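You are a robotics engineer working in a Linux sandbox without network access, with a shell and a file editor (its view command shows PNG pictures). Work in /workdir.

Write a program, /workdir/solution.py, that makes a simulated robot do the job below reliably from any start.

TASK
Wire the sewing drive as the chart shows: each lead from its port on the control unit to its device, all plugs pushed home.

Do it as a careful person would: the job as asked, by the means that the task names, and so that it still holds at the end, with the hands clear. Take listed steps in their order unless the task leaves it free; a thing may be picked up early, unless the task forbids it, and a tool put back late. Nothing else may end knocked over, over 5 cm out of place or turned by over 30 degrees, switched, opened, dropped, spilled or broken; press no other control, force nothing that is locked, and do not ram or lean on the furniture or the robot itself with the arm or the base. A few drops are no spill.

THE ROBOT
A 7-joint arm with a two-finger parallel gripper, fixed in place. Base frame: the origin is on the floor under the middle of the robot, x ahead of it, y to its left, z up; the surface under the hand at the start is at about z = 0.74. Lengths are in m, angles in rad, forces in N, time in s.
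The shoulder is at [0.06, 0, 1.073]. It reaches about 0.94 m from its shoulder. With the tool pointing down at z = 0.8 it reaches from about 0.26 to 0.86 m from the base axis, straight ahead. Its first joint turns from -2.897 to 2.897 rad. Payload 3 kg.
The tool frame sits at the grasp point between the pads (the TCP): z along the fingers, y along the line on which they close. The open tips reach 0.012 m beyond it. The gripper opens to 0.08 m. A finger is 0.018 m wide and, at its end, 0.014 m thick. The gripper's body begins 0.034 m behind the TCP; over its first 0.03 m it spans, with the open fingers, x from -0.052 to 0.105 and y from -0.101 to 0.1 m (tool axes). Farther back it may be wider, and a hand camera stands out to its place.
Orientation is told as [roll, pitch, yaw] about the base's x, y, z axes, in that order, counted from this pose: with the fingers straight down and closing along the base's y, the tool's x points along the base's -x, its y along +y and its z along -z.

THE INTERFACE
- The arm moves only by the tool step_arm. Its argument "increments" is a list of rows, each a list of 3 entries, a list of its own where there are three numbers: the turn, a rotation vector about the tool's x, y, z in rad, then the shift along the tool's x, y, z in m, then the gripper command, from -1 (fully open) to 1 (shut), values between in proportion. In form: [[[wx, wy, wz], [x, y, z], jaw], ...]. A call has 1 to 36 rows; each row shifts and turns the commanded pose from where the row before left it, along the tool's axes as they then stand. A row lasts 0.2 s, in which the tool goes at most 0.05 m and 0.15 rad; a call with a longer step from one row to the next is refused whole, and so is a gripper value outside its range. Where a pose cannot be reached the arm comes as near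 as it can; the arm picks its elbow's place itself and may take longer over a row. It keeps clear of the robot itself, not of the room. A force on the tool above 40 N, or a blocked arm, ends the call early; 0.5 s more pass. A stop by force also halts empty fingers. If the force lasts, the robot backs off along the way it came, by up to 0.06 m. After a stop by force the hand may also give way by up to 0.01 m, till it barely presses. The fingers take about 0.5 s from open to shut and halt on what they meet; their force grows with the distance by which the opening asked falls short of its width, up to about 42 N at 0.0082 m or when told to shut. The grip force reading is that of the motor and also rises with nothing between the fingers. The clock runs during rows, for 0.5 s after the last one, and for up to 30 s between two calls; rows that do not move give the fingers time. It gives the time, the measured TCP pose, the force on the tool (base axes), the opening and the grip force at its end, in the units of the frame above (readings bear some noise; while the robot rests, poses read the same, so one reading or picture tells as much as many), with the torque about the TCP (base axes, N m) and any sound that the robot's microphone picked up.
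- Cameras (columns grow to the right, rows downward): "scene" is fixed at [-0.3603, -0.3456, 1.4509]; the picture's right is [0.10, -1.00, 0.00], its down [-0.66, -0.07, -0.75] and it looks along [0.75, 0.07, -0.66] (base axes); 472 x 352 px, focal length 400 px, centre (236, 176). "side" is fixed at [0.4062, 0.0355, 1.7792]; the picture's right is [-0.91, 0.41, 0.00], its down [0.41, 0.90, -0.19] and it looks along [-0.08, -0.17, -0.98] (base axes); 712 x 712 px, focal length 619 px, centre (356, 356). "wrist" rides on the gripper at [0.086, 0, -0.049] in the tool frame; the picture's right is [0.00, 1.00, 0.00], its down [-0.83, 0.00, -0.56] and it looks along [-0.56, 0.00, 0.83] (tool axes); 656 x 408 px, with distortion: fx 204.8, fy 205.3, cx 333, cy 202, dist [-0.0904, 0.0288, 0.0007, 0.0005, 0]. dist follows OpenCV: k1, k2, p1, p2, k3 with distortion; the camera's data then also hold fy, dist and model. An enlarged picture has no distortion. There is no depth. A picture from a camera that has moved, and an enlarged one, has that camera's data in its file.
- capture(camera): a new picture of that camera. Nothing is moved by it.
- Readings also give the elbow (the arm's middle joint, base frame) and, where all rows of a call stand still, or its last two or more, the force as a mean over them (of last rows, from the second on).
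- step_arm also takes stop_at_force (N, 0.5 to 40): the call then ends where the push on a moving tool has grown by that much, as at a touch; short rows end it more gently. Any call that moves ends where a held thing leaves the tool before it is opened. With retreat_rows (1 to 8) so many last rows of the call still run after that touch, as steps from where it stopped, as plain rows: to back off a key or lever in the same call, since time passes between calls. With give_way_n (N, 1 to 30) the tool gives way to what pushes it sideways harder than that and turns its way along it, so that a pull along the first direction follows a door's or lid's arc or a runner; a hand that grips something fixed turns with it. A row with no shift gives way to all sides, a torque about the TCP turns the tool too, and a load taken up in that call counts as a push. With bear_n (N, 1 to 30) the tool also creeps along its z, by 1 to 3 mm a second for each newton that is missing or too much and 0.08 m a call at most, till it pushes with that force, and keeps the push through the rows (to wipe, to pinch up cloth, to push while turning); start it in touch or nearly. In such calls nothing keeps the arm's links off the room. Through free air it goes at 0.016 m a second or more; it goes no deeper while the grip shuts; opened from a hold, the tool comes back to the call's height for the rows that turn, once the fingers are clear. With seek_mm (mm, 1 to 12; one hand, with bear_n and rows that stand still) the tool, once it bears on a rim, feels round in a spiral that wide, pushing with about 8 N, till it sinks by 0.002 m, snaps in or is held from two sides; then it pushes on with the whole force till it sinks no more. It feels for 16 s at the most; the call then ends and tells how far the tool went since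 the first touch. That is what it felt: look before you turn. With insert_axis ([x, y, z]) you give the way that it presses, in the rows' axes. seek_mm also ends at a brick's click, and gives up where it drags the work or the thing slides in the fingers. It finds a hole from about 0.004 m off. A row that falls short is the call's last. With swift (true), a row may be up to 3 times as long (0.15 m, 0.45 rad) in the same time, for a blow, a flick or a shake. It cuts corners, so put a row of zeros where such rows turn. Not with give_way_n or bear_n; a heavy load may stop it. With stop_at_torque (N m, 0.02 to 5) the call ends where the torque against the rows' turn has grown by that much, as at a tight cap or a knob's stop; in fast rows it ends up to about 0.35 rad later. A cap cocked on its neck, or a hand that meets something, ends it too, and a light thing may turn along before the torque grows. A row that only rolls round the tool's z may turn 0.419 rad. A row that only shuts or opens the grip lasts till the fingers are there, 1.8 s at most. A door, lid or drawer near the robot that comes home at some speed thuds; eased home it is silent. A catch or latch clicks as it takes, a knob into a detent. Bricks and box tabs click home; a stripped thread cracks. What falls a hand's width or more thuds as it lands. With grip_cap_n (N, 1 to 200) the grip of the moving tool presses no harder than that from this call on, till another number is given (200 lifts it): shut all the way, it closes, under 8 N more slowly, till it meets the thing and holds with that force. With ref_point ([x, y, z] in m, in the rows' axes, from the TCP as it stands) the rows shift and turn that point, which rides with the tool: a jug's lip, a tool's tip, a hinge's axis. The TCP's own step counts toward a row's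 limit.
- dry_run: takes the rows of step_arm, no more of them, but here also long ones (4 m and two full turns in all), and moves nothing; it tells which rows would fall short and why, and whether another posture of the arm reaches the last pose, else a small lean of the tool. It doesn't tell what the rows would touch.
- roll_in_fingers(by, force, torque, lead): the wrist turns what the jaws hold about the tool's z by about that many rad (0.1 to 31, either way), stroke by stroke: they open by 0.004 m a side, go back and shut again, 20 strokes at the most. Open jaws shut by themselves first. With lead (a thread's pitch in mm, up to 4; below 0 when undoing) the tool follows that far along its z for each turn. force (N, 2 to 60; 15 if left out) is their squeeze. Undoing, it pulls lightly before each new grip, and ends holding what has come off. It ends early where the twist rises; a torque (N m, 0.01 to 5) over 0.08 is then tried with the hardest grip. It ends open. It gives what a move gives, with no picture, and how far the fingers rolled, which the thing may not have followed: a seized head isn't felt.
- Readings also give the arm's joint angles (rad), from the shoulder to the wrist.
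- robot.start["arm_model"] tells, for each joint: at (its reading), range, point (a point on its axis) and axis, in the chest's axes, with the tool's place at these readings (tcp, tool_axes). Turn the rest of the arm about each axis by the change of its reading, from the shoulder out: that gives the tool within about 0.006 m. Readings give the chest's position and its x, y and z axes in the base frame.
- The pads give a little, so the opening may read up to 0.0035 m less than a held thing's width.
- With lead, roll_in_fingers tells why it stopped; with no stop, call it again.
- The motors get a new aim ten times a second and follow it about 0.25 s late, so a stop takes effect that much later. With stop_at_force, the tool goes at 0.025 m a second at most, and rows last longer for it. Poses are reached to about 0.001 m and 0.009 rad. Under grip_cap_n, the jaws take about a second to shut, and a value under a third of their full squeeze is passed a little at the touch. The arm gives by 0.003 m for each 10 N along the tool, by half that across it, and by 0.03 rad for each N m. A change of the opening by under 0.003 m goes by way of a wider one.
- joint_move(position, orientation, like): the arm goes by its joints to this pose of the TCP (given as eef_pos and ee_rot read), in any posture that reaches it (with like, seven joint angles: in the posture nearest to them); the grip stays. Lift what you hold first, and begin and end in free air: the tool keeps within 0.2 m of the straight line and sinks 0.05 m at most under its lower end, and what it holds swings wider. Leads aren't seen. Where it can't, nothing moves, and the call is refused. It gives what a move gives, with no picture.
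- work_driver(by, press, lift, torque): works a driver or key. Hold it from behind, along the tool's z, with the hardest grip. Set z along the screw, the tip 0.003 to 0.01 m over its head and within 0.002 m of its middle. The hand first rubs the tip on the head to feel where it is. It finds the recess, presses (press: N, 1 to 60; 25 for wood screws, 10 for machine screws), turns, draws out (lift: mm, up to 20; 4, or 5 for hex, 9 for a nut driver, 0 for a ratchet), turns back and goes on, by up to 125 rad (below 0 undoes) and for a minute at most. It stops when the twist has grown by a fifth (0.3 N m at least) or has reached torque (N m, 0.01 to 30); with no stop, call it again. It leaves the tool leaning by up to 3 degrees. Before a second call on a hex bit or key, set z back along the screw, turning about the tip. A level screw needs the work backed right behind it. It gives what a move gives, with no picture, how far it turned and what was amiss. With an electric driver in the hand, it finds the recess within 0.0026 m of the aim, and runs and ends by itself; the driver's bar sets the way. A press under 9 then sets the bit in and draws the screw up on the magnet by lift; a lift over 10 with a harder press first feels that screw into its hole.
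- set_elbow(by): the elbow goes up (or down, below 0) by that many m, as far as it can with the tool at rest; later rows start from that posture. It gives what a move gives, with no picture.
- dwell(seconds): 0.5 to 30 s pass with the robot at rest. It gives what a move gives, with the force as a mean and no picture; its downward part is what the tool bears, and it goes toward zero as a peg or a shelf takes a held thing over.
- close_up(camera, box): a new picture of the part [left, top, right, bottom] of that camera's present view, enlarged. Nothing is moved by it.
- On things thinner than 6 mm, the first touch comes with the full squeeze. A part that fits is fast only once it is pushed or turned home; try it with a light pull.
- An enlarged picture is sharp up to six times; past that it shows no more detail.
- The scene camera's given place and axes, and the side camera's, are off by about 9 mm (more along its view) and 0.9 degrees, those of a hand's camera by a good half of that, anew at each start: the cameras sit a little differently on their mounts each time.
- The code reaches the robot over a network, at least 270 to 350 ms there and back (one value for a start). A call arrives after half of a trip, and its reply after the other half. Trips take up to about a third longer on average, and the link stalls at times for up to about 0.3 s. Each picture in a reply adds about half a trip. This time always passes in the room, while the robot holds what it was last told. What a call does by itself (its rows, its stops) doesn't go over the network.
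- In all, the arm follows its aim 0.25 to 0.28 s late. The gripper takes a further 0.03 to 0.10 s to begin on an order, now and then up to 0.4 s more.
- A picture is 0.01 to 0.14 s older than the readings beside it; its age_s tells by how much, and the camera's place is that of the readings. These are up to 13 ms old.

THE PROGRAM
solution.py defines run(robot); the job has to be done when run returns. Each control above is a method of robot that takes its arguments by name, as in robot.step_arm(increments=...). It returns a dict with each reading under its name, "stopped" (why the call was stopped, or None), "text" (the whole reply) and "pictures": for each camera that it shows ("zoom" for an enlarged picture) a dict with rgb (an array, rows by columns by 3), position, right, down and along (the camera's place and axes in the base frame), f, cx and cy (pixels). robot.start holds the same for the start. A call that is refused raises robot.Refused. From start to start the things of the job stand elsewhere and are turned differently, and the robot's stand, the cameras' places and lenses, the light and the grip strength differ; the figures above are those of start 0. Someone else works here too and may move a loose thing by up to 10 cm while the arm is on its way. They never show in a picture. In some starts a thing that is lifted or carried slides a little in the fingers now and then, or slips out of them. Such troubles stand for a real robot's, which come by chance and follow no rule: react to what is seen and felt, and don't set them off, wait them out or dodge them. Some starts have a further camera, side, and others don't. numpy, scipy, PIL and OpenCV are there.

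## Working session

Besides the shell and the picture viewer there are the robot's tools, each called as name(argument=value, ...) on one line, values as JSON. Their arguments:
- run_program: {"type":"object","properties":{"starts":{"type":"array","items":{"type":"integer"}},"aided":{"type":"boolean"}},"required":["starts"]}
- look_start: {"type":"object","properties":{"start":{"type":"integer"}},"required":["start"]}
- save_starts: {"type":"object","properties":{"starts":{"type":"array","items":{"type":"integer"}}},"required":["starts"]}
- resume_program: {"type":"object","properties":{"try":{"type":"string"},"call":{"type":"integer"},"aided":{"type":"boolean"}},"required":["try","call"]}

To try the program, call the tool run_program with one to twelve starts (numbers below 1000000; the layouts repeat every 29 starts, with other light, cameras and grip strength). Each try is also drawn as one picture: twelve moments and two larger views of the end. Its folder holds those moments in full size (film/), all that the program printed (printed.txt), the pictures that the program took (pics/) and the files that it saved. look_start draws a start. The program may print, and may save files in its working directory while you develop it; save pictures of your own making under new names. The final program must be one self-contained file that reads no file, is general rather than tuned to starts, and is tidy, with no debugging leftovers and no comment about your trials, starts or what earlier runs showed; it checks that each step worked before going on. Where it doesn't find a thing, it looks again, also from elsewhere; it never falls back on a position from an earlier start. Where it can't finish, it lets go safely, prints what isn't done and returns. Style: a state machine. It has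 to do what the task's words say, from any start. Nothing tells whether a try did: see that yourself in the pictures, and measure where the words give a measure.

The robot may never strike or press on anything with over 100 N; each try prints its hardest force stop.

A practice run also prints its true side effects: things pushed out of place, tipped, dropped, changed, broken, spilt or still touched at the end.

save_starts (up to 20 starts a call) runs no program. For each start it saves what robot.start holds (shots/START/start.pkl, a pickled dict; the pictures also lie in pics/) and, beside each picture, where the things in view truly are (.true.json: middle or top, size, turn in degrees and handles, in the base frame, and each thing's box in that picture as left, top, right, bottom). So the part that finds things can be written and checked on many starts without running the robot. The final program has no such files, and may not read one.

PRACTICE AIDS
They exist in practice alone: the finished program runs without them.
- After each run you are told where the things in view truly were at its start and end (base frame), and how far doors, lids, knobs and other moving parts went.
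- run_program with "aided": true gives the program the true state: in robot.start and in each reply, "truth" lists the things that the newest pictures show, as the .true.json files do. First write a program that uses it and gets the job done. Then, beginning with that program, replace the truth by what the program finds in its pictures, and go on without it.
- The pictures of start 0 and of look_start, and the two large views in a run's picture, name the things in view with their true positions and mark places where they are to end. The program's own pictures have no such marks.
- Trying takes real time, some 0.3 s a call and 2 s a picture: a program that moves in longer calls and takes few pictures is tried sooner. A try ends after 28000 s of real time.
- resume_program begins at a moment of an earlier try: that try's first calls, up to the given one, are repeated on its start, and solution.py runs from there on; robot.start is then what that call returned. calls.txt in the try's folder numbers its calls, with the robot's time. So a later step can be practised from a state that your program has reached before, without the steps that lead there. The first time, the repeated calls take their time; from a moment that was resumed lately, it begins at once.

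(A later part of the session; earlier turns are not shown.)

```bash
cd /workdir; cat src/g_job.py
```

```text
# ---------------------------------------------------------------- the state machine

MAX_STEPS = 300
MAX_TROUBLES = 20
CAREFUL_CARRIES = 14


class State(enum.Enum):
    FIND_PORTS = enum.auto()
    CALIBRATE = enum.auto()
    FIND_DEVICES = enum.auto()
    SURVEY = enum.auto()
    CHOOSE = enum.auto()
    PINCH_CABLE = enum.auto()
    CARRY_LEAD = enum.auto()
    SPREAD_LEAD = enum.auto()
    DRAG_LEAD = enum.auto()
    RELEASE_LEAD = enum.auto()
    GRASP_PLUG = enum.auto()
    ALIGN_PLUG = enum.auto()
    ENTER_SOCKET = enum.auto()
    PUSH_HOME = enum.auto()
    CHECK_PLUG = enum.auto()
    REGRIP_PLUG = enum.auto()
    INSPECT = enum.auto()
    RECOVER = enum.auto()
    DONE = enum.auto()


class Job:
    """Each state is the method of the same name: it does its step, checks it and names the next state."""

    def __init__(self, robot):
        self.robot, self.arm = robot, Arm(robot)
        self.sockets, self.views, self.bench = {}, [], None
        self.seated = {}            # socket -> the plug that was seen home in it
        self.leads = {}             # colour -> the lead as last surveyed
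        self.awkward = set()        # colours of leads whose plugs could not be taken as they lie
        self.missed = []            # places where pinching a cable has failed
        self.lays = collections.Counter()   # how often each lead has been laid out for plugging in
        self.drags = collections.Counter()  # how often each lead was to be drawn into the open
        self.carries = 0            # how many carries there have been in all
        self.spreads = 0            # how often the present free plug has been drawn out
        self.lead = self.handle = self.path = None
        self.plug = self.target = self.held = None
        self.unchecked = False      # a plug may have been left in the target socket
        self.troubles = 0

    def run(self):
        state = State.FIND_PORTS
        for _ in range(MAX_STEPS):
            state = self.step(state)
            if state is State.DONE or self.troubles > MAX_TROUBLES:
                break
        self.finish()

    def step(self, state):
        try:
            return getattr(self, state.name.lower())()
        except (Trouble, self.robot.Refused) as trouble:
            print("%s: %s" % (state.name, trouble))
            self.troubles += 1
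            return State.RECOVER

    # ------------------------------------------------------------ finding the sockets

    def find_ports(self):
        arm, z = self.arm, NOMINAL_TABLE_Z + SOCKET_HEIGHT
        towards = guess_direction(self.robot.start["pictures"]["scene"])
        for swing, turned, out in ((0, 0, 0.40), (0, 0, 0.33), (0.3, 0.3, 0.38), (-0.3, -0.3, 0.38),
                                   (0.3, 0.8, 0.33), (-0.3, -0.8, 0.33)):
            yaw = towards + turned
            place = out * heading(towards + swing) + (z + 0.225) * UP
            try:
                arm.take_posture(place, tool_axes(yaw))
            except self.robot.Refused:
                continue
            middle = place * [1, 1, 0] + 0.12 * heading(yaw) + z * UP
            view = arm.look([middle + attitude(yaw) @ [ahead, left, 0]
                             for ahead in (-0.1, 0.1) for left in (-0.22, 0.22)])
            self.sockets = find_ports(find_plates(view, z))
            if self.sockets:
                return State.CALIBRATE
        raise Trouble("the control unit was not found")

    def control_unit(self):
        return Socket(np.mean([self.sockets[name].p for name in PORTS], axis=0), self.sockets["A"].yaw)

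    def visit(self, target, points, azimuth, elevation, distance, pitch, roll):
        """A picture of the points with the camera at this direction and distance from the target."""
        yaw = self.sockets["A"].yaw + azimuth
        self.arm.aim_camera(target - distance * attitude(yaw, -elevation)[:, 0], tool_axes(yaw, pitch, roll))
        return self.arm.look(points)

    def refine(self):
        """Fit the camera and the sockets to all views. Returns how often each socket was seen well."""
        sightings = [(view, name, measure_plate(view, self.sockets[name], 0.003))
                     for view, names in self.views for name in names]
        sightings = [sighting for sighting in sightings if sighting[2] is not None]
        if len(sightings) < 8:
            return collections.Counter()
        self.arm.correction, self.sockets, errors = adjust(sightings, self.sockets, self.arm.correction)
        return collections.Counter(name for (_, name, _), error in zip(sightings, errors) if error < 1.5)

    def calibrate(self):
        """See the ports from several sides, which also tells how the camera sits on the hand."""
        self.views = []
        target = self.control_unit().p
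        corners = [self.sockets[name].corners(2.6) for name in PORTS]
        for stand in ((0.45, 0.85, 0.175, 0.1, 0.3), (0.2, 0.97, 0.16, -0.15, -0.25), (0, 0.75, 0.17, 0.15, 0),
                      (-0.45, 0.85, 0.175, 0.1, -0.3), (-0.2, 0.97, 0.16, -0.15, 0.25)):
            self.views.append((self.visit(target, corners, *stand), PORTS))
        middles = [(view, name, view.project(np.tile(plate, (4, 1)))) for view, _ in self.views
                   for plate in find_plates(view, target[2])
                   for name in PORTS if norm(plate - self.sockets[name].p) < 0.45 * PORT_PITCH]
        if len(middles) >= 8:
            self.arm.correction, self.sockets, _ = adjust(middles, self.sockets, self.arm.correction, 0.0)
        self.refine()
        if sum(self.refine().values()) < 12:
            raise Trouble("the ports were not seen clearly")
        return State.FIND_DEVICES

    def find_devices(self):
        """Two devices stand in line on either side of the control unit."""
        unit = self.control_unit()
        frame = attitude(unit.yaw)
        for names, side in ((ROW[:2], 1), (ROW[-2:], -1)):
            span = unit.on_face(side * np.array([0.12, 0.32]), np.array([-0.03, 0.03]))
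            for stand in ((0, 0.85, 0.17, 0, 0), (0.2 * side, 0.75, 0.17, 0.1, 0), (0, 0.95, 0.2, -0.1, 0)):
                view = self.visit(span.mean(0), span, *stand)
                plates = (np.reshape(find_plates(view, unit.p[2]), (-1, 3)) - unit.p) @ frame
                plates = plates[(np.abs(plates[:, 0]) < 0.03) & (side * plates[:, 1] > 0.1)]
                if len(plates) != len(names):
                    continue
                for name, plate in zip(names, plates[np.argsort(-plates[:, 1])]):
                    self.sockets[name] = Socket(unit.p + frame @ plate, unit.yaw)
                self.views.append((view, names))
                seen = self.refine()
                if all(seen[name] for name in names):
                    break
            else:
                raise Trouble("the sockets of %s and %s were not found" % names)
        self.bench = Bench(self.sockets)
        self.arm.rise(0.08)
        return State.SURVEY

    # ------------------------------------------------------------ deciding what comes next

    def survey(self):
        """Look down on the whole bench; if a lead is missed, look again from elsewhere."""
        arm, bench = self.arm, self.bench
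        (near, right), (far, left) = SURVEYED
        for side in (0.05, -0.1, 0.2):
            axes = tool_axes(bench.yaw, -0.35)
            arm.take_posture(bench.world(-0.14, side, 0.42) - axes @ MOUNT_P, axes)
            views = [arm.look([bench.world(ahead, across) for ahead in (near, far) for across in span])
                     for span in ((right, side + 0.02), (side - 0.02, left))]
            if bench.colour is None:
                bench.learn_colour(views[0])
            plan = Overhead(views, bench, self.seated.values())
            for colour, ends in CHART.items():
                self.leads[colour] = Lead(plan, bench, colour, [self.seated[end] for end in ends if end in self.seated])
            if all(len(lead.line) or not self.open_sockets(colour) for colour, lead in self.leads.items()):
                break
        return State.CHOOSE

    def open_sockets(self, colour):
        """The lead's sockets that are still empty, the device first."""
        return [name for name in CHART[colour][::-1] if name not in self.seated]

    def crowd(self, lead, plug=None):
        """Places taken up by the other leads, and by all plugs but the given one."""
        plugs = [other for any_lead in self.leads.values() for other in any_lead.plugs
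                 if plug is None or norm(other.p - plug.p) > 0.001]
        footprints = [other.footprint() for other in plugs + list(self.seated.values())]
        return Crowd(np.vstack([other.places for other in self.leads.values() if other is not lead]),
                     self.bench.local(np.reshape(footprints, (-1, 3)))[:, :2])

    def can_take(self, lead, plug, most_turned):
        return (lead.colour not in self.awkward and abs(wrap(plug.yaw - self.bench.yaw)) < most_turned
                and choose_grip(self.bench, plug, self.crowd(lead, plug)) is not None)

    def first_plug(self, lead):
        """The plug with which to begin a loose lead, or None if the lead has to be laid in its slot first.

        Each carry curls a lead, so less is asked of one that has been laid out before."""
        lays, (port, device) = self.lays[lead.colour], CHART[lead.colour]
        if not len(lead.line) or abs(lead.places[:, 1].mean() - SLOTS[lead.colour]) > 0.045 + 0.01 * lays:
            return None
        plugs = lead.plugs[::1 if ROW.index(device) < ROW.index(port) else -1]
        if lays >= 2:
            return next((plug for plug in plugs if self.can_take(lead, plug, 2.0)), None)
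        if lead.whole and len(plugs) == 2 and all(self.can_take(lead, plug, 1.0) for plug in plugs[:2 - lays]):
            return plugs[0]
        return None

    def choose(self):
        """Finish a lead that is half connected; else sort the loose ones; else begin on the innermost."""
        for colour, lead in self.leads.items():
            if len(self.open_sockets(colour)) == 1:
                return self.go_on_with(lead)
        if len(self.seated) == len(ROW):
            return State.INSPECT
        loose = [lead for colour, lead in self.leads.items() if self.open_sockets(colour)]
        ready = [lead for lead in loose if self.first_plug(lead)]
        handles = {lead: choose_handle(self.bench, lead, self.crowd(lead), self.missed,
                                       (0.0, 0.0, 0.04, -0.04, 0.08)[self.lays[lead.colour] % 5]) for lead in loose}
        for lead in loose:
            if not handles[lead] and lead not in ready and self.plan_drag(lead):
                return State.GRASP_PLUG
        loose = [lead for lead in loose if handles[lead] or lead in ready]
        if not loose:
            raise Trouble("a lead is out of sight or out of reach")
        taken = [sorted(self.bench.local(self.sockets[name].p)[1] for name in CHART[colour])
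                 for colour in COLOURS if not self.open_sockets(colour)]
        carries = plan_carries(loose, ready, [lead for lead in loose if handles[lead]], taken,
                               1.0 if self.carries < CAREFUL_CARRIES else 0.1)
        if carries:
            self.lead, spot = carries[0]
            self.handle = handles[self.lead]
            self.path = laying_path(self.bench, spot, self.handle.offset)
            self.lays[self.lead.colour] += spot == SLOTS[self.lead.colour]
            return State.PINCH_CABLE
        self.lead = min(ready, key=lambda lead: abs(SLOTS[lead.colour]))
        self.plug, self.target = self.first_plug(self.lead), CHART[self.lead.colour][1]
        return State.GRASP_PLUG

    def plan_drag(self, lead):
        """Pick a plug by which a lead that cannot be pinched may be drawn into the open. True if there is one."""
        side = 1 if sum(self.bench.local(plug.p)[1] - np.mean(SPOTS) for plug in lead.plugs) < 0 else -1
        choices = []
        for plug, spin in itertools.product(lead.plugs[::side], (0.0, np.pi)):
            plug = plug.moved([0, 0, 0, 0, 0, spin])
            grip = choose_grip(self.bench, plug, self.crowd(lead, plug))
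            path = grip and dragging_path(self.bench, grip, side, self.bench.yaw + side * np.pi / 2 + spin)
            if path:
                choices.append((plug, path))
        if choices:
            self.lead, self.target = lead, None
            self.plug, self.path = choices[self.drags[lead.colour] % len(choices)]
            self.drags[lead.colour] += 1
        return bool(choices)

    def go_on_with(self, lead):
        """Take the free plug of a half connected lead, or first draw it out to where it can be taken."""
        bench = self.bench
        self.lead, (self.target,) = lead, self.open_sockets(lead.colour)
        if lead.plugs and self.can_take(lead, lead.plugs[0], 1.7):
            self.plug = lead.plugs[0]
            return State.GRASP_PLUG
        side = np.sign((lead.anchor.p - self.sockets[self.target].p) @ bench.axes[:, 1])
        swing = side * (2.2, 1.9, 2.6)[self.spreads % 3]
        self.spreads += 1
        self.handle = choose_handle(bench, lead, self.crowd(lead), self.missed, 0.125)
        self.path = self.handle and spreading_path(bench, lead.anchor, self.handle, swing)
        if not self.path:
            raise Trouble("the free %s plug cannot be taken" % lead.colour)
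        return State.PINCH_CABLE

    # ------------------------------------------------------------ sorting the leads

    def pinch_cable(self):
        arm, bench, lead, handle = self.arm, self.bench, self.lead, self.handle
        p, axes = bench.world(*handle.place), tool_axes(bench.yaw + handle.yaw)
        self.missed.append(handle.place)
        arm.take_posture(*eased(p + 0.17 * UP, axes))
        arm.plan_opening(0.018)
        arm.go(*eased(p + 0.06 * UP, axes))
        view = arm.look([p + side * axes[:, 1] for side in (-0.03, 0.03)] + list(bench.world(*lead.line.T))
                        + [plug.p for plug in lead.plugs])
        p = find_cable(view, bench, lead, p, bench.yaw + handle.yaw)
        if p is None:
            raise Trouble("the %s lead is no longer where it was" % lead.colour)
        sag = 0.004 if overhang(handle)[1] else 0.0
        arm.go(*eased(p + 0.032 * UP, axes), step=0.015)
        arm.lower(p + (PINCH_HEIGHT - sag) * UP, axes, 0.0006)
        arm.set_opening(0.0, grip_cap_n=15)
        if arm.halted:      # a fingertip has caught on the bench
            arm.go(arm.p + 0.001 * UP)
            arm.set_opening(0.0)
        if not 0.4 * CABLE_RADIUS < arm.width / 2 < 1.2 * CABLE_RADIUS:
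            raise Trouble("the %s cable was missed" % lead.colour)
        self.missed.clear()
        return State.CARRY_LEAD if lead.anchor is None else State.SPREAD_LEAD

    def carry_lead(self):
        self.carries += 1
        self.arm.glide(lifting_path(self.bench, self.lead, self.handle), step=0.025)
        return self.lay_down()

    def spread_lead(self):
        self.arm.glide([eased(self.arm.p + 0.055 * UP, self.arm.axes)], step=0.015)
        return self.lay_down()

    def drag_lead(self):
        for pose in self.path[:-1]:
            self.arm.follow([pose], step=0.02, stop_at_force=10)
        return State.RELEASE_LEAD

    def lay_down(self):
        """A move ends if the cable slips out; the next survey tells how the lead has come to lie."""
        self.arm.travel(*self.path[0])
        self.arm.glide(self.path[:-1] or self.path, step=0.02)
        return State.RELEASE_LEAD

    def release_lead(self):
        """Set the lead down and let go; if it has caught on the hand, go down and work the fingers again."""
        arm = self.arm
        self.awkward.discard(self.lead.colour)
        for _ in range(3):
            arm.attempt(self.path[-1:], step=0.005, stop_at_force=4)
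            arm.release(0.14)
            self.held = None
            if not hangs_on_hand(arm.look(arm.p + FINGER_STRIP @ arm.axes.T), self.bench, self.lead.colour):
                return State.SURVEY
            arm.plan_opening(0.012)
        raise Trouble("the %s lead has caught on the hand" % self.lead.colour)

    # ------------------------------------------------------------ plugging in

    def grasp_plug(self):
        arm, bench, crowd = self.arm, self.bench, self.crowd(self.lead, self.plug)
        grip = choose_grip(bench, self.plug, crowd)
        arm.take_posture(*eased(grip.p + 0.15 * UP, grip.axes))
        arm.plan_opening(grip.opening)
        arm.go(*eased(grip.p + 0.045 * UP, grip.axes))
        plug, met = fit_plug(arm.look(self.plug.box(0.012)), bench, self.plug, LYING, 0.004)
        grip = choose_grip(bench, plug, crowd)
        if met < 0.5 or grip is None:
            raise Trouble("the %s plug is no longer where it was" % plug.colour)
        self.awkward.add(plug.colour)
        self.shut_on(plug, grip)
        if self.target is None:
            return State.DRAG_LEAD
        if arm.width < 0.0155:
            raise Trouble("the %s plug lies on its side" % plug.colour)
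        self.awkward.discard(plug.colour)
        behind = arm.p - 0.025 * heading(bearing(-arm.axes[:, 0])) + 0.004 * UP
        if in_reach(behind, arm.axes) and hand_is_clear(bench, behind, arm.axes):
            arm.go(behind, step=0.015)      # draws the tip out from under any cable
        return State.ALIGN_PLUG

    def shut_on(self, plug, grip):
        arm = self.arm
        arm.plan_opening(grip.opening)
        arm.go(grip.p + 0.016 * UP, grip.axes, step=0.015)
        arm.lower(grip.p, grip.axes, 0.0015)
        arm.set_opening(0.0, grip_cap_n=200)
        if not 0.014 < arm.width < 0.018:
            raise Trouble("the %s plug was missed" % plug.colour)
        self.held = Plug(plug.colour, (plug.p - arm.p) @ arm.axes * [1, 0, 1], tool_axes(0.0, GRIP_PITCH).T)

    def plug_at(self, name, gap):
        """A socket's plug with its body this far before the plate."""
        colour = next(colour for colour, ends in CHART.items() if name in ends)
        return Plug(colour, self.sockets[name].p - (PLUG_HALF[0] + gap) * self.bench.axes[:, 0], self.bench.axes)

    def tool_at(self, gap):
        """The tool pose that holds the plug in line with its socket at this gap."""
        plug = self.plug_at(self.target, gap)
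        axes = plug.axes @ self.held.axes.T
        return plug.p - axes @ self.held.p, axes

    def held_plug(self):
        return Plug(self.held.colour, self.arm.p + self.arm.axes @ self.held.p, self.arm.axes @ self.held.axes)

    def gap(self):
        return (self.plug_at(self.target, 0.0).p - self.held_plug().p) @ self.bench.axes[:, 0]

    def look_at_held(self):
        """See how the plug sits in the fingers."""
        arm = self.arm

        def in_sight(points):
            x, y, _ = ((points - arm.p) @ arm.axes).T
            return (np.abs(y) < 0.0065) | (x > 0.010)

        view = arm.look(self.held_plug().box(0.008))
        for reach in (0.003, 0.008):
            plug, met = fit_plug(view, self.bench, self.held_plug(), HELD, reach, in_sight)
            if met > 0.6:
                self.held = Plug(plug.colour, (plug.p - arm.p) @ arm.axes, arm.axes.T @ plug.axes)
                return plug
        raise Trouble("the plug is not seen clearly in the fingers")

    def align_plug(self):
        """Carry the plug before its socket and correct by sight till its tip is in line."""
        arm, tip = self.arm, TIP_LENGTH[self.held.colour]
        p, axes = self.tool_at(0.06)
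        raised = arm.p * [1, 1, 0] + (p[2] + 0.022) * UP
        arm.follow([(raised, arm.axes), (p + 0.022 * UP, axes), self.tool_at(tip + 0.012)], step=0.02)
        for _ in range(5):
            plug = self.look_at_held()
            error = (plug.world([PLUG_HALF[0] + tip, 0, 0]) - self.sockets[self.target].p) @ self.bench.axes
            if error[0] > -0.005 and norm(error[1:]) < 0.0004:
                break
            if not hand_is_clear(self.bench, *self.tool_at(0.0), margin=0.0):
                raise Trouble("the plug has slid too far in the fingers")
            arm.go(*self.tool_at(tip + 0.003), step=0.005)
        return State.ENTER_SOCKET

    def enter_socket(self):
        """Push gently till the tip is in; if it meets the rim, feel for the hole."""
        arm, tip = self.arm, TIP_LENGTH[self.held.colour]
        self.unchecked = True
        arm.attempt([self.tool_at(tip - 0.005)], step=0.001, stop_at_force=8)
        if self.gap() > tip - 0.003:
            arm.feel(self.bench.axes[:, 0])
        if self.gap() > tip - 0.003:
            raise Trouble("the %s plug does not enter %s" % (self.held.colour, self.target))
        return State.PUSH_HOME

    def push_home(self):
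        arm = self.arm
        arm.attempt([(arm.p + (self.gap() + 0.004) * self.bench.axes[:, 0], arm.axes)], step=0.002, stop_at_force=20)
        arm.set_opening(0.026)
        self.held = None
        arm.go(arm.p + 0.04 * UP, step=0.02)
        return State.CHECK_PLUG

    def look_at_socket(self, name):
        """The plug that sticks in a socket, or None, and whether it is home."""
        home = self.plug_at(name, 0.0)
        view = self.arm.look(home.box(0.015))
        for gap in (0.0, 0.006):
            plug, met = fit_plug(view, self.bench, self.plug_at(name, gap), SEATED, 0.004)
            out, *aside = (home.p - plug.p) @ home.axes
            if met > 0.5 and norm(aside) < 0.002:
                return plug, out < 0.001
        return None, False

    def hover_over(self, name):
        self.arm.raise_elbow()
        self.arm.go(self.sockets[name].p + 0.09 * UP - 0.025 * self.bench.axes[:, 0], tool_axes(self.bench.yaw))

    def stand_back(self):
        self.arm.go(self.arm.p + 0.1 * UP - 0.04 * self.bench.axes[:, 0])

    def check_plug(self):
        self.unchecked = False
        self.plug, home = self.look_at_socket(self.target)
        if not home:
            self.hover_over(self.target)
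            self.plug, home = self.look_at_socket(self.target)
        if self.plug is None:
            raise Trouble("no plug is seen in %s" % self.target)
        if not home:
            return State.REGRIP_PLUG
        self.seated[self.target], self.spreads = self.plug, 0
        self.stand_back()
        return State.SURVEY

    def regrip_plug(self):
        """Take hold of a plug that sticks in its socket but is not home."""
        self.troubles += 1
        self.unchecked = True
        p = self.plug.world([-0.005, 0, GRIP_HEIGHT - PLUG_HALF[2]])
        grip = Grip(p, tool_axes(self.bench.yaw, GRIP_PITCH), 0.026)
        self.arm.plan_opening(grip.opening)
        self.arm.go(p + 0.035 * UP, grip.axes)
        self.shut_on(self.plug, grip)
        return State.PUSH_HOME

    def inspect(self):
        """Look at every socket once more."""
        self.arm.plan_opening(0.08)
        for self.target in ROW:
            self.hover_over(self.target)
            if not self.look_at_socket(self.target)[1]:
                del self.seated[self.target]
                return State.CHECK_PLUG
        self.stand_back()
        return State.DONE

    # ------------------------------------------------------------ when a step has failed

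    def let_go(self):
        """Set down whatever is in the fingers, away from the sockets, and raise the hand."""
        arm, bench = self.arm, self.bench
        if bench is not None:
            ahead, left, up = bench.local(arm.p)
            if arm.jaw > 0.99 and arm.width > CABLE_RADIUS and up > GRIP_HEIGHT + 0.005:
                ahead = min(ahead, -0.08) if self.held else BEND_LINE
                if arm.attempt([(bench.world(ahead, left, up), arm.axes)], step=0.005, stop_at_force=20):
                    arm.attempt([eased(bench.world(ahead, left, 0.022), tool_axes(bearing(-arm.axes[:, 0])))],
                                step=0.005, stop_at_force=8)
        self.held = None
        arm.release(max(0.04, NOMINAL_TABLE_Z + 0.18 - arm.p[2]))

    def recover(self):
        self.let_go()
        if self.unchecked:
            return State.CHECK_PLUG
        return State.FIND_PORTS if self.bench is None else State.SURVEY

    def finish(self):
        self.let_go()
        for colour in COLOURS:
            for name in self.open_sockets(colour):
                print("Not done: the %s lead is not plugged into %s." % (colour, name))


def run(robot):
    Job(robot).run()
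```

```bash
cd /workdir; cat src/d_plugs.py src/e_leads.py
```

```text
# ---------------------------------------------------------------- seeing the plugs

class Bench:
    """Frame on the bench top, under the middle of the ports: (ahead, left, up)."""

    def __init__(self, sockets):
        self.yaw = bearing(sockets[ROW[0]].p - sockets[ROW[-1]].p) - np.pi / 2
        self.axes = attitude(self.yaw)
        self.origin = np.mean([sockets[name].p for name in PORTS], axis=0) - SOCKET_HEIGHT * UP
        self.z = self.origin[2]
        self.colour = None

    def world(self, ahead, left, up=0.0):
        return self.origin + np.stack(np.broadcast_arrays(ahead, left, up), axis=-1) @ self.axes.T

    def local(self, points):
        return (points - self.origin) @ self.axes

    def learn_colour(self, view):
        ahead, left = np.meshgrid(np.linspace(-0.2, -0.04, 40), np.linspace(-0.2, 0.2, 80))
        pixels = view.project(self.world(ahead, left))
        self.colour = np.median(sample(view.rgb, pixels)[view.shows(pixels)], axis=0)


class Plug:
    """The middle of a plug's body and its axes (towards the tip, left, up)."""

    def __init__(self, colour, p, axes):
        self.colour, self.p, self.axes = colour, np.array(p, float), axes

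    @property
    def yaw(self):
        return bearing(self.axes[:, 0])

    def world(self, points):
        return self.p + np.asarray(points) @ self.axes.T

    def box(self, margin=0.0):
        return self.world(np.array(list(itertools.product((-1, 1), repeat=3))) * (PLUG_HALF + margin))

    def footprint(self):
        """Points along both sides of the body and at the ends of the cone and the tip."""
        length, width, _ = PLUG_HALF
        return self.world([(along, across, 0) for along in np.linspace(-length, length, 5) for across in (-width, width)]
                          + [(-length - CONE_LENGTH, 0, 0), (length + TIP_LENGTH[self.colour], 0, 0)])

    def moved(self, change):
        return Plug(self.colour, self.world(change[:3]), self.axes @ turn(change[3:]))


def paint_labels(view, bench):
    """For each pixel 1 + the index of the lead's colour that it shows, or 0."""
    rgb = cv2.GaussianBlur(view.rgb.astype(np.float32), (0, 0), 0.7)
    logs = np.log((rgb + 4) / (bench.colour + 4))
    chroma = logs[..., [0, 2]] - logs[..., [1]]
    labels = np.zeros(rgb.shape[:2], np.uint8)
    for index, colour in enumerate(COLOURS, 1):
        x, y = np.array(CHROMA[colour]) / np.sum(np.square(CHROMA[colour]))
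        along, across = chroma @ [x, y], chroma @ [-y, x]
        needed = np.interp(rgb.max(2), (195, 230), PALEST[colour])
        labels[(along > needed) & (np.abs(across) < 0.45 * along + 0.04)] = index
    return labels


def outline(plug, eye):
    """Points on the outline of a plug's rounded body as seen from eye, with their normals (plug frame)."""
    eye = (eye - plug.p) @ plug.axes
    core = PLUG_HALF - PLUG_ROUNDING
    points, normals = [], []
    for axis in range(3):
        others = [k for k in range(3) if k != axis]
        for signs in itertools.product((-1, 1), repeat=2):
            offset = eye[others] - core[others] * signs
            opening = np.arccos(min(1.0, PLUG_ROUNDING / norm(offset)))
            for angle in (bearing(offset) - opening, bearing(offset) + opening):
                normal = np.zeros(3)
                normal[others] = heading(angle)[:2]
                if np.any(normal[others] * signs < 0):
                    continue
                for along in np.linspace(-core[axis], core[axis], int(core[axis] / 0.0005)):
                    point = PLUG_ROUNDING * normal
                    point[others] += core[others] * signs
                    point[axis] = along
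                    points.append(point)
                    normals.append(normal)
    return np.array(points), np.array(normals)


def fit_plug(view, bench, guess, spread, reach, usable=None):
    """Fit a plug's outline to the picture.

    spread is how far (m, rad, plug frame) the plug may be from the guess, reach how far (m) edges
    are sought, and usable picks the outline points to trust. Returns the plug and the share of
    the outline that was met."""
    labels = paint_labels(view, bench)
    own = (labels == COLOURS.index(guess.colour) + 1).astype(np.float32)
    tint = np.exp([CHROMA[guess.colour][0], 0.0, CHROMA[guess.colour][1]])
    strength = (view.rgb / bench.colour @ (tint - tint.mean())).astype(np.float32)
    strength = cv2.GaussianBlur(strength, (0, 0), 0.7)
    change, plug, met = np.zeros(6), guess, 0.0
    for shrink in (1.0, 1.0, 0.5, 0.3, 0.2):
        points, normals = outline(plug, view.p)
        if usable is not None:
            keep = usable(plug.world(points))
            points, normals = points[keep], normals[keep]
        if len(points) < 8:
            return guess, 0.0
        scale = view.f / max((plug.p - view.p) @ view.axes[:, 2], 0.02)
        pixels = view.project(plug.world(points))
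        outward = normals @ plug.axes.T @ view.axes[:, :2]
        outward /= norm(outward)[:, None]
        span = max(2, int(0.001 * scale)) * 2
        count = int(max(reach * shrink * scale, 2.5) * 2) + span
        steps = np.arange(-count, count + 1) / 2
        lines = pixels[:, None] + steps[:, None] * outward[:, None]
        total = np.cumsum(sample(own, lines), axis=1)
        drop = (2 * total[:, span:-span] - total[:, :-2 * span] - total[:, 2 * span:]) / span
        best = np.argmax(drop - 0.2 * np.abs(steps[span:-span]) / steps[-1], axis=1)
        seen = (drop[np.arange(len(best)), best] > 0.6) & view.shows(pixels, 2)
        if seen.sum() < 8:
            return guess, 0.0
        slope = -np.gradient(sample(strength, lines), axis=1)
        offsets = np.array([steps[k] + peak(row[k:k + 2 * span + 1]) / 2 for row, k in zip(slope, best)])
        edges = pixels + offsets[:, None] * outward
        noise = np.hypot(0.6, 0.0001 * scale)

        def misfit(x):
            gaps = view.project(guess.moved(x).world(points[seen])) - edges[seen]
            return np.sum(gaps * outward[seen], axis=1)

        tolerance = max(noise, 0.3 * reach * shrink ** 2 * scale)
        change = least_squares(
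            lambda x: np.r_[np.arcsinh(misfit(x) / tolerance) * tolerance / noise / 3, x / spread],
            change, x_scale=spread, max_nfev=15).x
        plug = guess.moved(change)
        met = np.sum(np.abs(misfit(change)) < 2.5 * noise) / len(points)
    return plug, met


# ---------------------------------------------------------------- seeing the leads

CELL = 0.001
SURVEYED = np.array([[-0.34, -0.40], [0.03, 0.50]])     # near right and far left corner on the bench


class Overhead(View):
    """Views from one place joined into a plan of the bench: rows go ahead, columns to the left."""

    def __init__(self, views, bench, seated):
        self.p, eye = views[0].p, bench.local(views[0].p)
        self.axes = bench.axes @ [[0, 1, 0], [1, 0, 0], [0, 0, -1]]
        self.f = (eye[2] - CABLE_RADIUS) / CELL
        self.centre = ((eye[:2] - SURVEYED[0]) / CELL)[::-1]
        ahead, left = np.meshgrid(*(np.arange(*span, CELL) for span in SURVEYED.T), indexing="ij")
        self.rgb = np.full(ahead.shape + (3,), bench.colour, np.uint8)
        for view in views:
            pixels = view.project(bench.world(ahead, left, CABLE_RADIUS))
            self.rgb[view.shows(pixels)] = sample(view.rgb, pixels)[view.shows(pixels)]
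        self.labels = paint_labels(self, bench)
        for index in range(1, len(COLOURS) + 1):
            parts, _ = ndimage.label(self.labels == index)
            self.labels[(parts > 0) & (np.bincount(parts.ravel())[parts] < 25)] = 0
        for plug in seated:
            self.cover(self.labels, plug.box(0.006), len(COLOURS) + 1)
        self.clusters, _ = ndimage.label(cv2.dilate((self.labels > 0).astype(np.uint8), np.ones((7, 7))))

    def mask(self, colour):
        return self.labels == COLOURS.index(colour) + 1

    def cover(self, image, points, value):
        cv2.fillConvexPoly(image, cv2.convexHull(self.project(points).astype(np.int32)), value)

    def mark(self, image, point, value):
        cv2.circle(image, self.project(point).astype(int).tolist(), 4, value, -1)


def plug_pattern(yaw, slant, radius):
    """Weights for a plug seen from above at a slant: + on the body and its cone, - around them."""
    axes = attitude(yaw)[:2, :2]

    def drawn(points, shifts=(0,)):
        points = np.concatenate([np.array(points) @ axes.T / CELL + shift for shift in shifts]) + radius
        image = np.zeros((2 * radius + 1,) * 2, np.uint8)
        return cv2.fillConvexPoly(image, cv2.convexHull((points[:, ::-1] * 16).astype(np.int32)), 1, shift=4)

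    length, width = PLUG_HALF[:2] - 0.0004
    rear = -length - CONE_LENGTH
    body = drawn(list(itertools.product((-length, length), (-width, width))), (slant * 0.8, -slant * 0.8))
    tail = (drawn([(-length, -0.004), (-length, 0.004), (rear, 0.002), (rear, -0.002)])
            | drawn(list(itertools.product((rear, rear - 0.008), (-0.001, 0.001))))) & (1 - body)
    around = cv2.dilate(body, np.ones((11, 11))) & (1 - cv2.dilate(body | tail, np.ones((3, 3))))
    return (0.45 * body / body.sum() + 0.2 * tail / max(tail.sum(), 40)
            - 0.35 * around / around.sum()).astype(np.float32)


def find_plugs(plan, bench, colour, mass):
    """Up to two plugs of one colour that lie on the bench, first the one whose cable leaves farther left."""
    radius, slack = 42, 8
    evidence = np.pad(plan.mask(colour).astype(np.float32) - (plan.labels == 0), radius + slack)
    size, mass, found = 2 * (radius + slack) + 1, mass.copy(), []
    for _ in range(5):
        _, amount, _, pixel = cv2.minMaxLoc(mass)
        if amount < 0.55:
            break
        cv2.circle(mass, pixel, 16, 0.0, -1)
        patch = evidence[pixel[1]:pixel[1] + size, pixel[0]:pixel[0] + size]
        slant = (pixel - plan.centre)[::-1] / plan.f * PLUG_HALF[2] / CELL
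        trials = []
        for yaw in np.radians(np.arange(0, 360, 8)):
            matches = cv2.matchTemplate(patch, plug_pattern(yaw, slant, radius), cv2.TM_CCORR)
            _, match, _, shift = cv2.minMaxLoc(matches)
            trials.append((match, yaw, np.add(pixel, shift) - slack))
        match, yaw, pixel = max(trials, key=lambda trial: trial[0])
        found.append((match, Plug(colour, plan.on_level(pixel, bench.z + PLUG_HALF[2]), attitude(bench.yaw + yaw))))
    plugs = []
    for match, plug in sorted(found, key=lambda item: -item[0]):
        if match > 0.6 and len(plugs) < 2 and all(norm(plug.p - other.p) > 0.016 for other in plugs):
            plug, met = fit_plug(plan, bench, plug, LYING, 0.004)
            if met > 0.4:
                plugs.append(plug)
    return sorted(plugs, key=lambda plug: -bench.local(plug.world([-0.04, 0, 0]))[1])


def trace_cable(plan, colour, ends):
    """Cells along a cable, from one end on, and whether they reach the other end.

    ends marks the two ends with 1 and 2, and cells to keep out of with -1."""
    own = plan.mask(colour)
    ease = (cv2.GaussianBlur(own.astype(np.float32), (0, 0), 1.5) ** 2
            + 0.15 * ((plan.labels > 0) & ~own) + 0.04)
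    passable = (plan.clusters > 0) & (ends >= 0)
    cells, ease, ends, own = np.argwhere(passable), ease[passable], ends[passable], own[passable]
    first, second = cKDTree(cells).query_pairs(2.3, output_type="ndarray").T
    effort = norm(cells[first] - cells[second]) * 2 / (ease[first] + ease[second])
    graph = sparse.csr_matrix((effort, (first, second)), shape=(len(cells),) * 2)

    def way(sources, targets, pick):
        if not sources.any():
            return cells[:0]
        cost, before, _ = dijkstra(graph, False, np.flatnonzero(sources), True, min_only=True)
        targets = np.flatnonzero(targets & np.isfinite(cost))
        steps = [targets[pick(cost[targets])]] if len(targets) else []
        while steps and before[steps[-1]] >= 0:
            steps.append(before[steps[-1]])
        return cells[steps[::-1]]

    line = way(ends == 1, ends == 2, np.argmin)
    if norm(np.diff(line, axis=0)).sum() * CELL > 0.8 * CABLE_LENGTH:
        return line, True
    return way(ends > 0, own, np.argmax), False


class Lead:
    """A lead on the plan. Places are (ahead, left) on the bench.

    line runs along the cable: from the seated plug (anchor) if there is one, else with the inside of
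    the bend on its right. offsets tell how far each point of it is past the cable's middle, and
    hidden counts its points under each other lead."""

    def __init__(self, plan, bench, colour, seated):
        self.colour, self.anchor = colour, seated[0] if seated else None
        own = plan.mask(colour)
        mass = cv2.blur(own.astype(np.float32), (17, 17))
        self.plugs = find_plugs(plan, bench, colour, mass)
        self.line, self.offsets, self.hidden = np.zeros((0, 2)), np.zeros(0), collections.Counter()
        cells, self.whole = trace_cable(plan, colour, self._find_ends(plan, bench, mass))
        if len(cells) >= 20:
            self._follow(plan, cells)
            own &= np.isin(plan.clusters, plan.clusters[tuple(cells.T)])
        height = 0.8 * SOCKET_HEIGHT if len(seated) == 2 else CABLE_RADIUS      # a connected lead hangs free
        shown = plan.on_level(np.argwhere(own)[:, ::-1], bench.z + height)
        self.places = bench.local(np.vstack([shown] + [plug.footprint() for plug in self.plugs]))[:, :2]

    def _find_ends(self, plan, bench, mass):
        """Set the places of the loose ends (plugs, or else the thickest lumps) and mark where the cable ends."""
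        marks = np.zeros(mass.shape, np.int16)
        lumps, _ = ndimage.label(mass > 0.55)
        largest = 1 + np.argsort(-np.bincount(lumps.ravel())[1:])[:2]
        self.ends = np.reshape(ndimage.center_of_mass(mass, lumps, largest), (-1, 2)) * CELL + SURVEYED[0]
        if self.anchor is not None:
            plan.mark(marks, self.anchor.world([-PLUG_HALF[0], 0, 0]), 1)
        elif len(self.plugs) == 2:
            self.ends = bench.local([plug.p for plug in self.plugs])[:, :2]
            for plug in self.plugs:
                plan.cover(marks, plug.box(0.004), -1)
            for number, plug in enumerate(self.plugs, 1):
                plan.mark(marks, plug.world([-PLUG_HALF[0] - CONE_LENGTH, 0, 0]), number)
        else:
            for number, lump in enumerate(largest, 1):
                marks[lumps == lump] = number
        return marks

    def _follow(self, plan, cells):
        self.hidden.update(COLOURS[label - 1] for label in plan.labels[tuple(cells.T)] if 0 < label <= len(COLOURS))
        line = ndimage.gaussian_filter1d(cells * CELL + SURVEYED[0], 2, axis=0, mode="nearest")
        lengths = np.r_[0, np.cumsum(norm(np.diff(line, axis=0)))]
        marks = np.arange(0, lengths[-1], 0.002)
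        self.line = np.column_stack([np.interp(marks, lengths, values) for values in line.T])
        self.offsets = marks - (lengths[-1] if self.whole else CABLE_LENGTH) / 2
        ahead, left = (self.line - self.line.mean(0)).T
        if self.anchor is None and np.sum(ahead[:-1] * left[1:] - ahead[1:] * left[:-1]) > 0:
            self.line, self.offsets = self.line[::-1], -self.offsets[::-1]

    def lies_under(self, other):
        return other is not self and self.hidden[other.colour] > other.hidden[self.colour]


def find_cable(view, bench, lead, p, yaw):
    """The point of a lead's cable next to p, where it heads along yaw; None if the lead has been moved."""
    own = (paint_labels(view, bench) == COLOURS.index(lead.colour) + 1).astype(np.float32)
    plugs = view.project(np.reshape([plug.p for plug in lead.plugs], (1, -1, 3)))
    if view.shows(plugs).sum() == 2 and sample(own, plugs).max() < 0.5:
        return None
    across, along = np.meshgrid(np.linspace(-0.009, 0.009, 37), np.linspace(-0.008, 0.008, 17))
    seen = sample(own, view.project(p + np.stack([along, across, 0 * along + CABLE_RADIUS], -1) @ attitude(yaw).T))
    if np.mean(seen.sum(1) > 4) < 0.8:
        return None
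    return p + np.sum(seen * across) / seen.sum() * heading(yaw + np.pi / 2)


# A strip across the fingertips, in the tool frame.
FINGER_STRIP = np.stack(np.broadcast_arrays(0.0, np.linspace(-0.1, 0.1, 401), np.linspace(-0.005, 0.015, 11)[:, None]), -1)


def hangs_on_hand(view, bench, colour):
    """Whether a cable crosses the strip at the fingertips, as thick as it looks from so near."""
    own = (paint_labels(view, bench) == COLOURS.index(colour) + 1).astype(np.float32)
    p, axes = view.tool_pose()
    widths = 0.2 * sample(own, view.project(p + FINGER_STRIP @ axes.T)).mean(1)
    return np.mean(widths > 1.3 * CABLE_RADIUS) > 0.7
```

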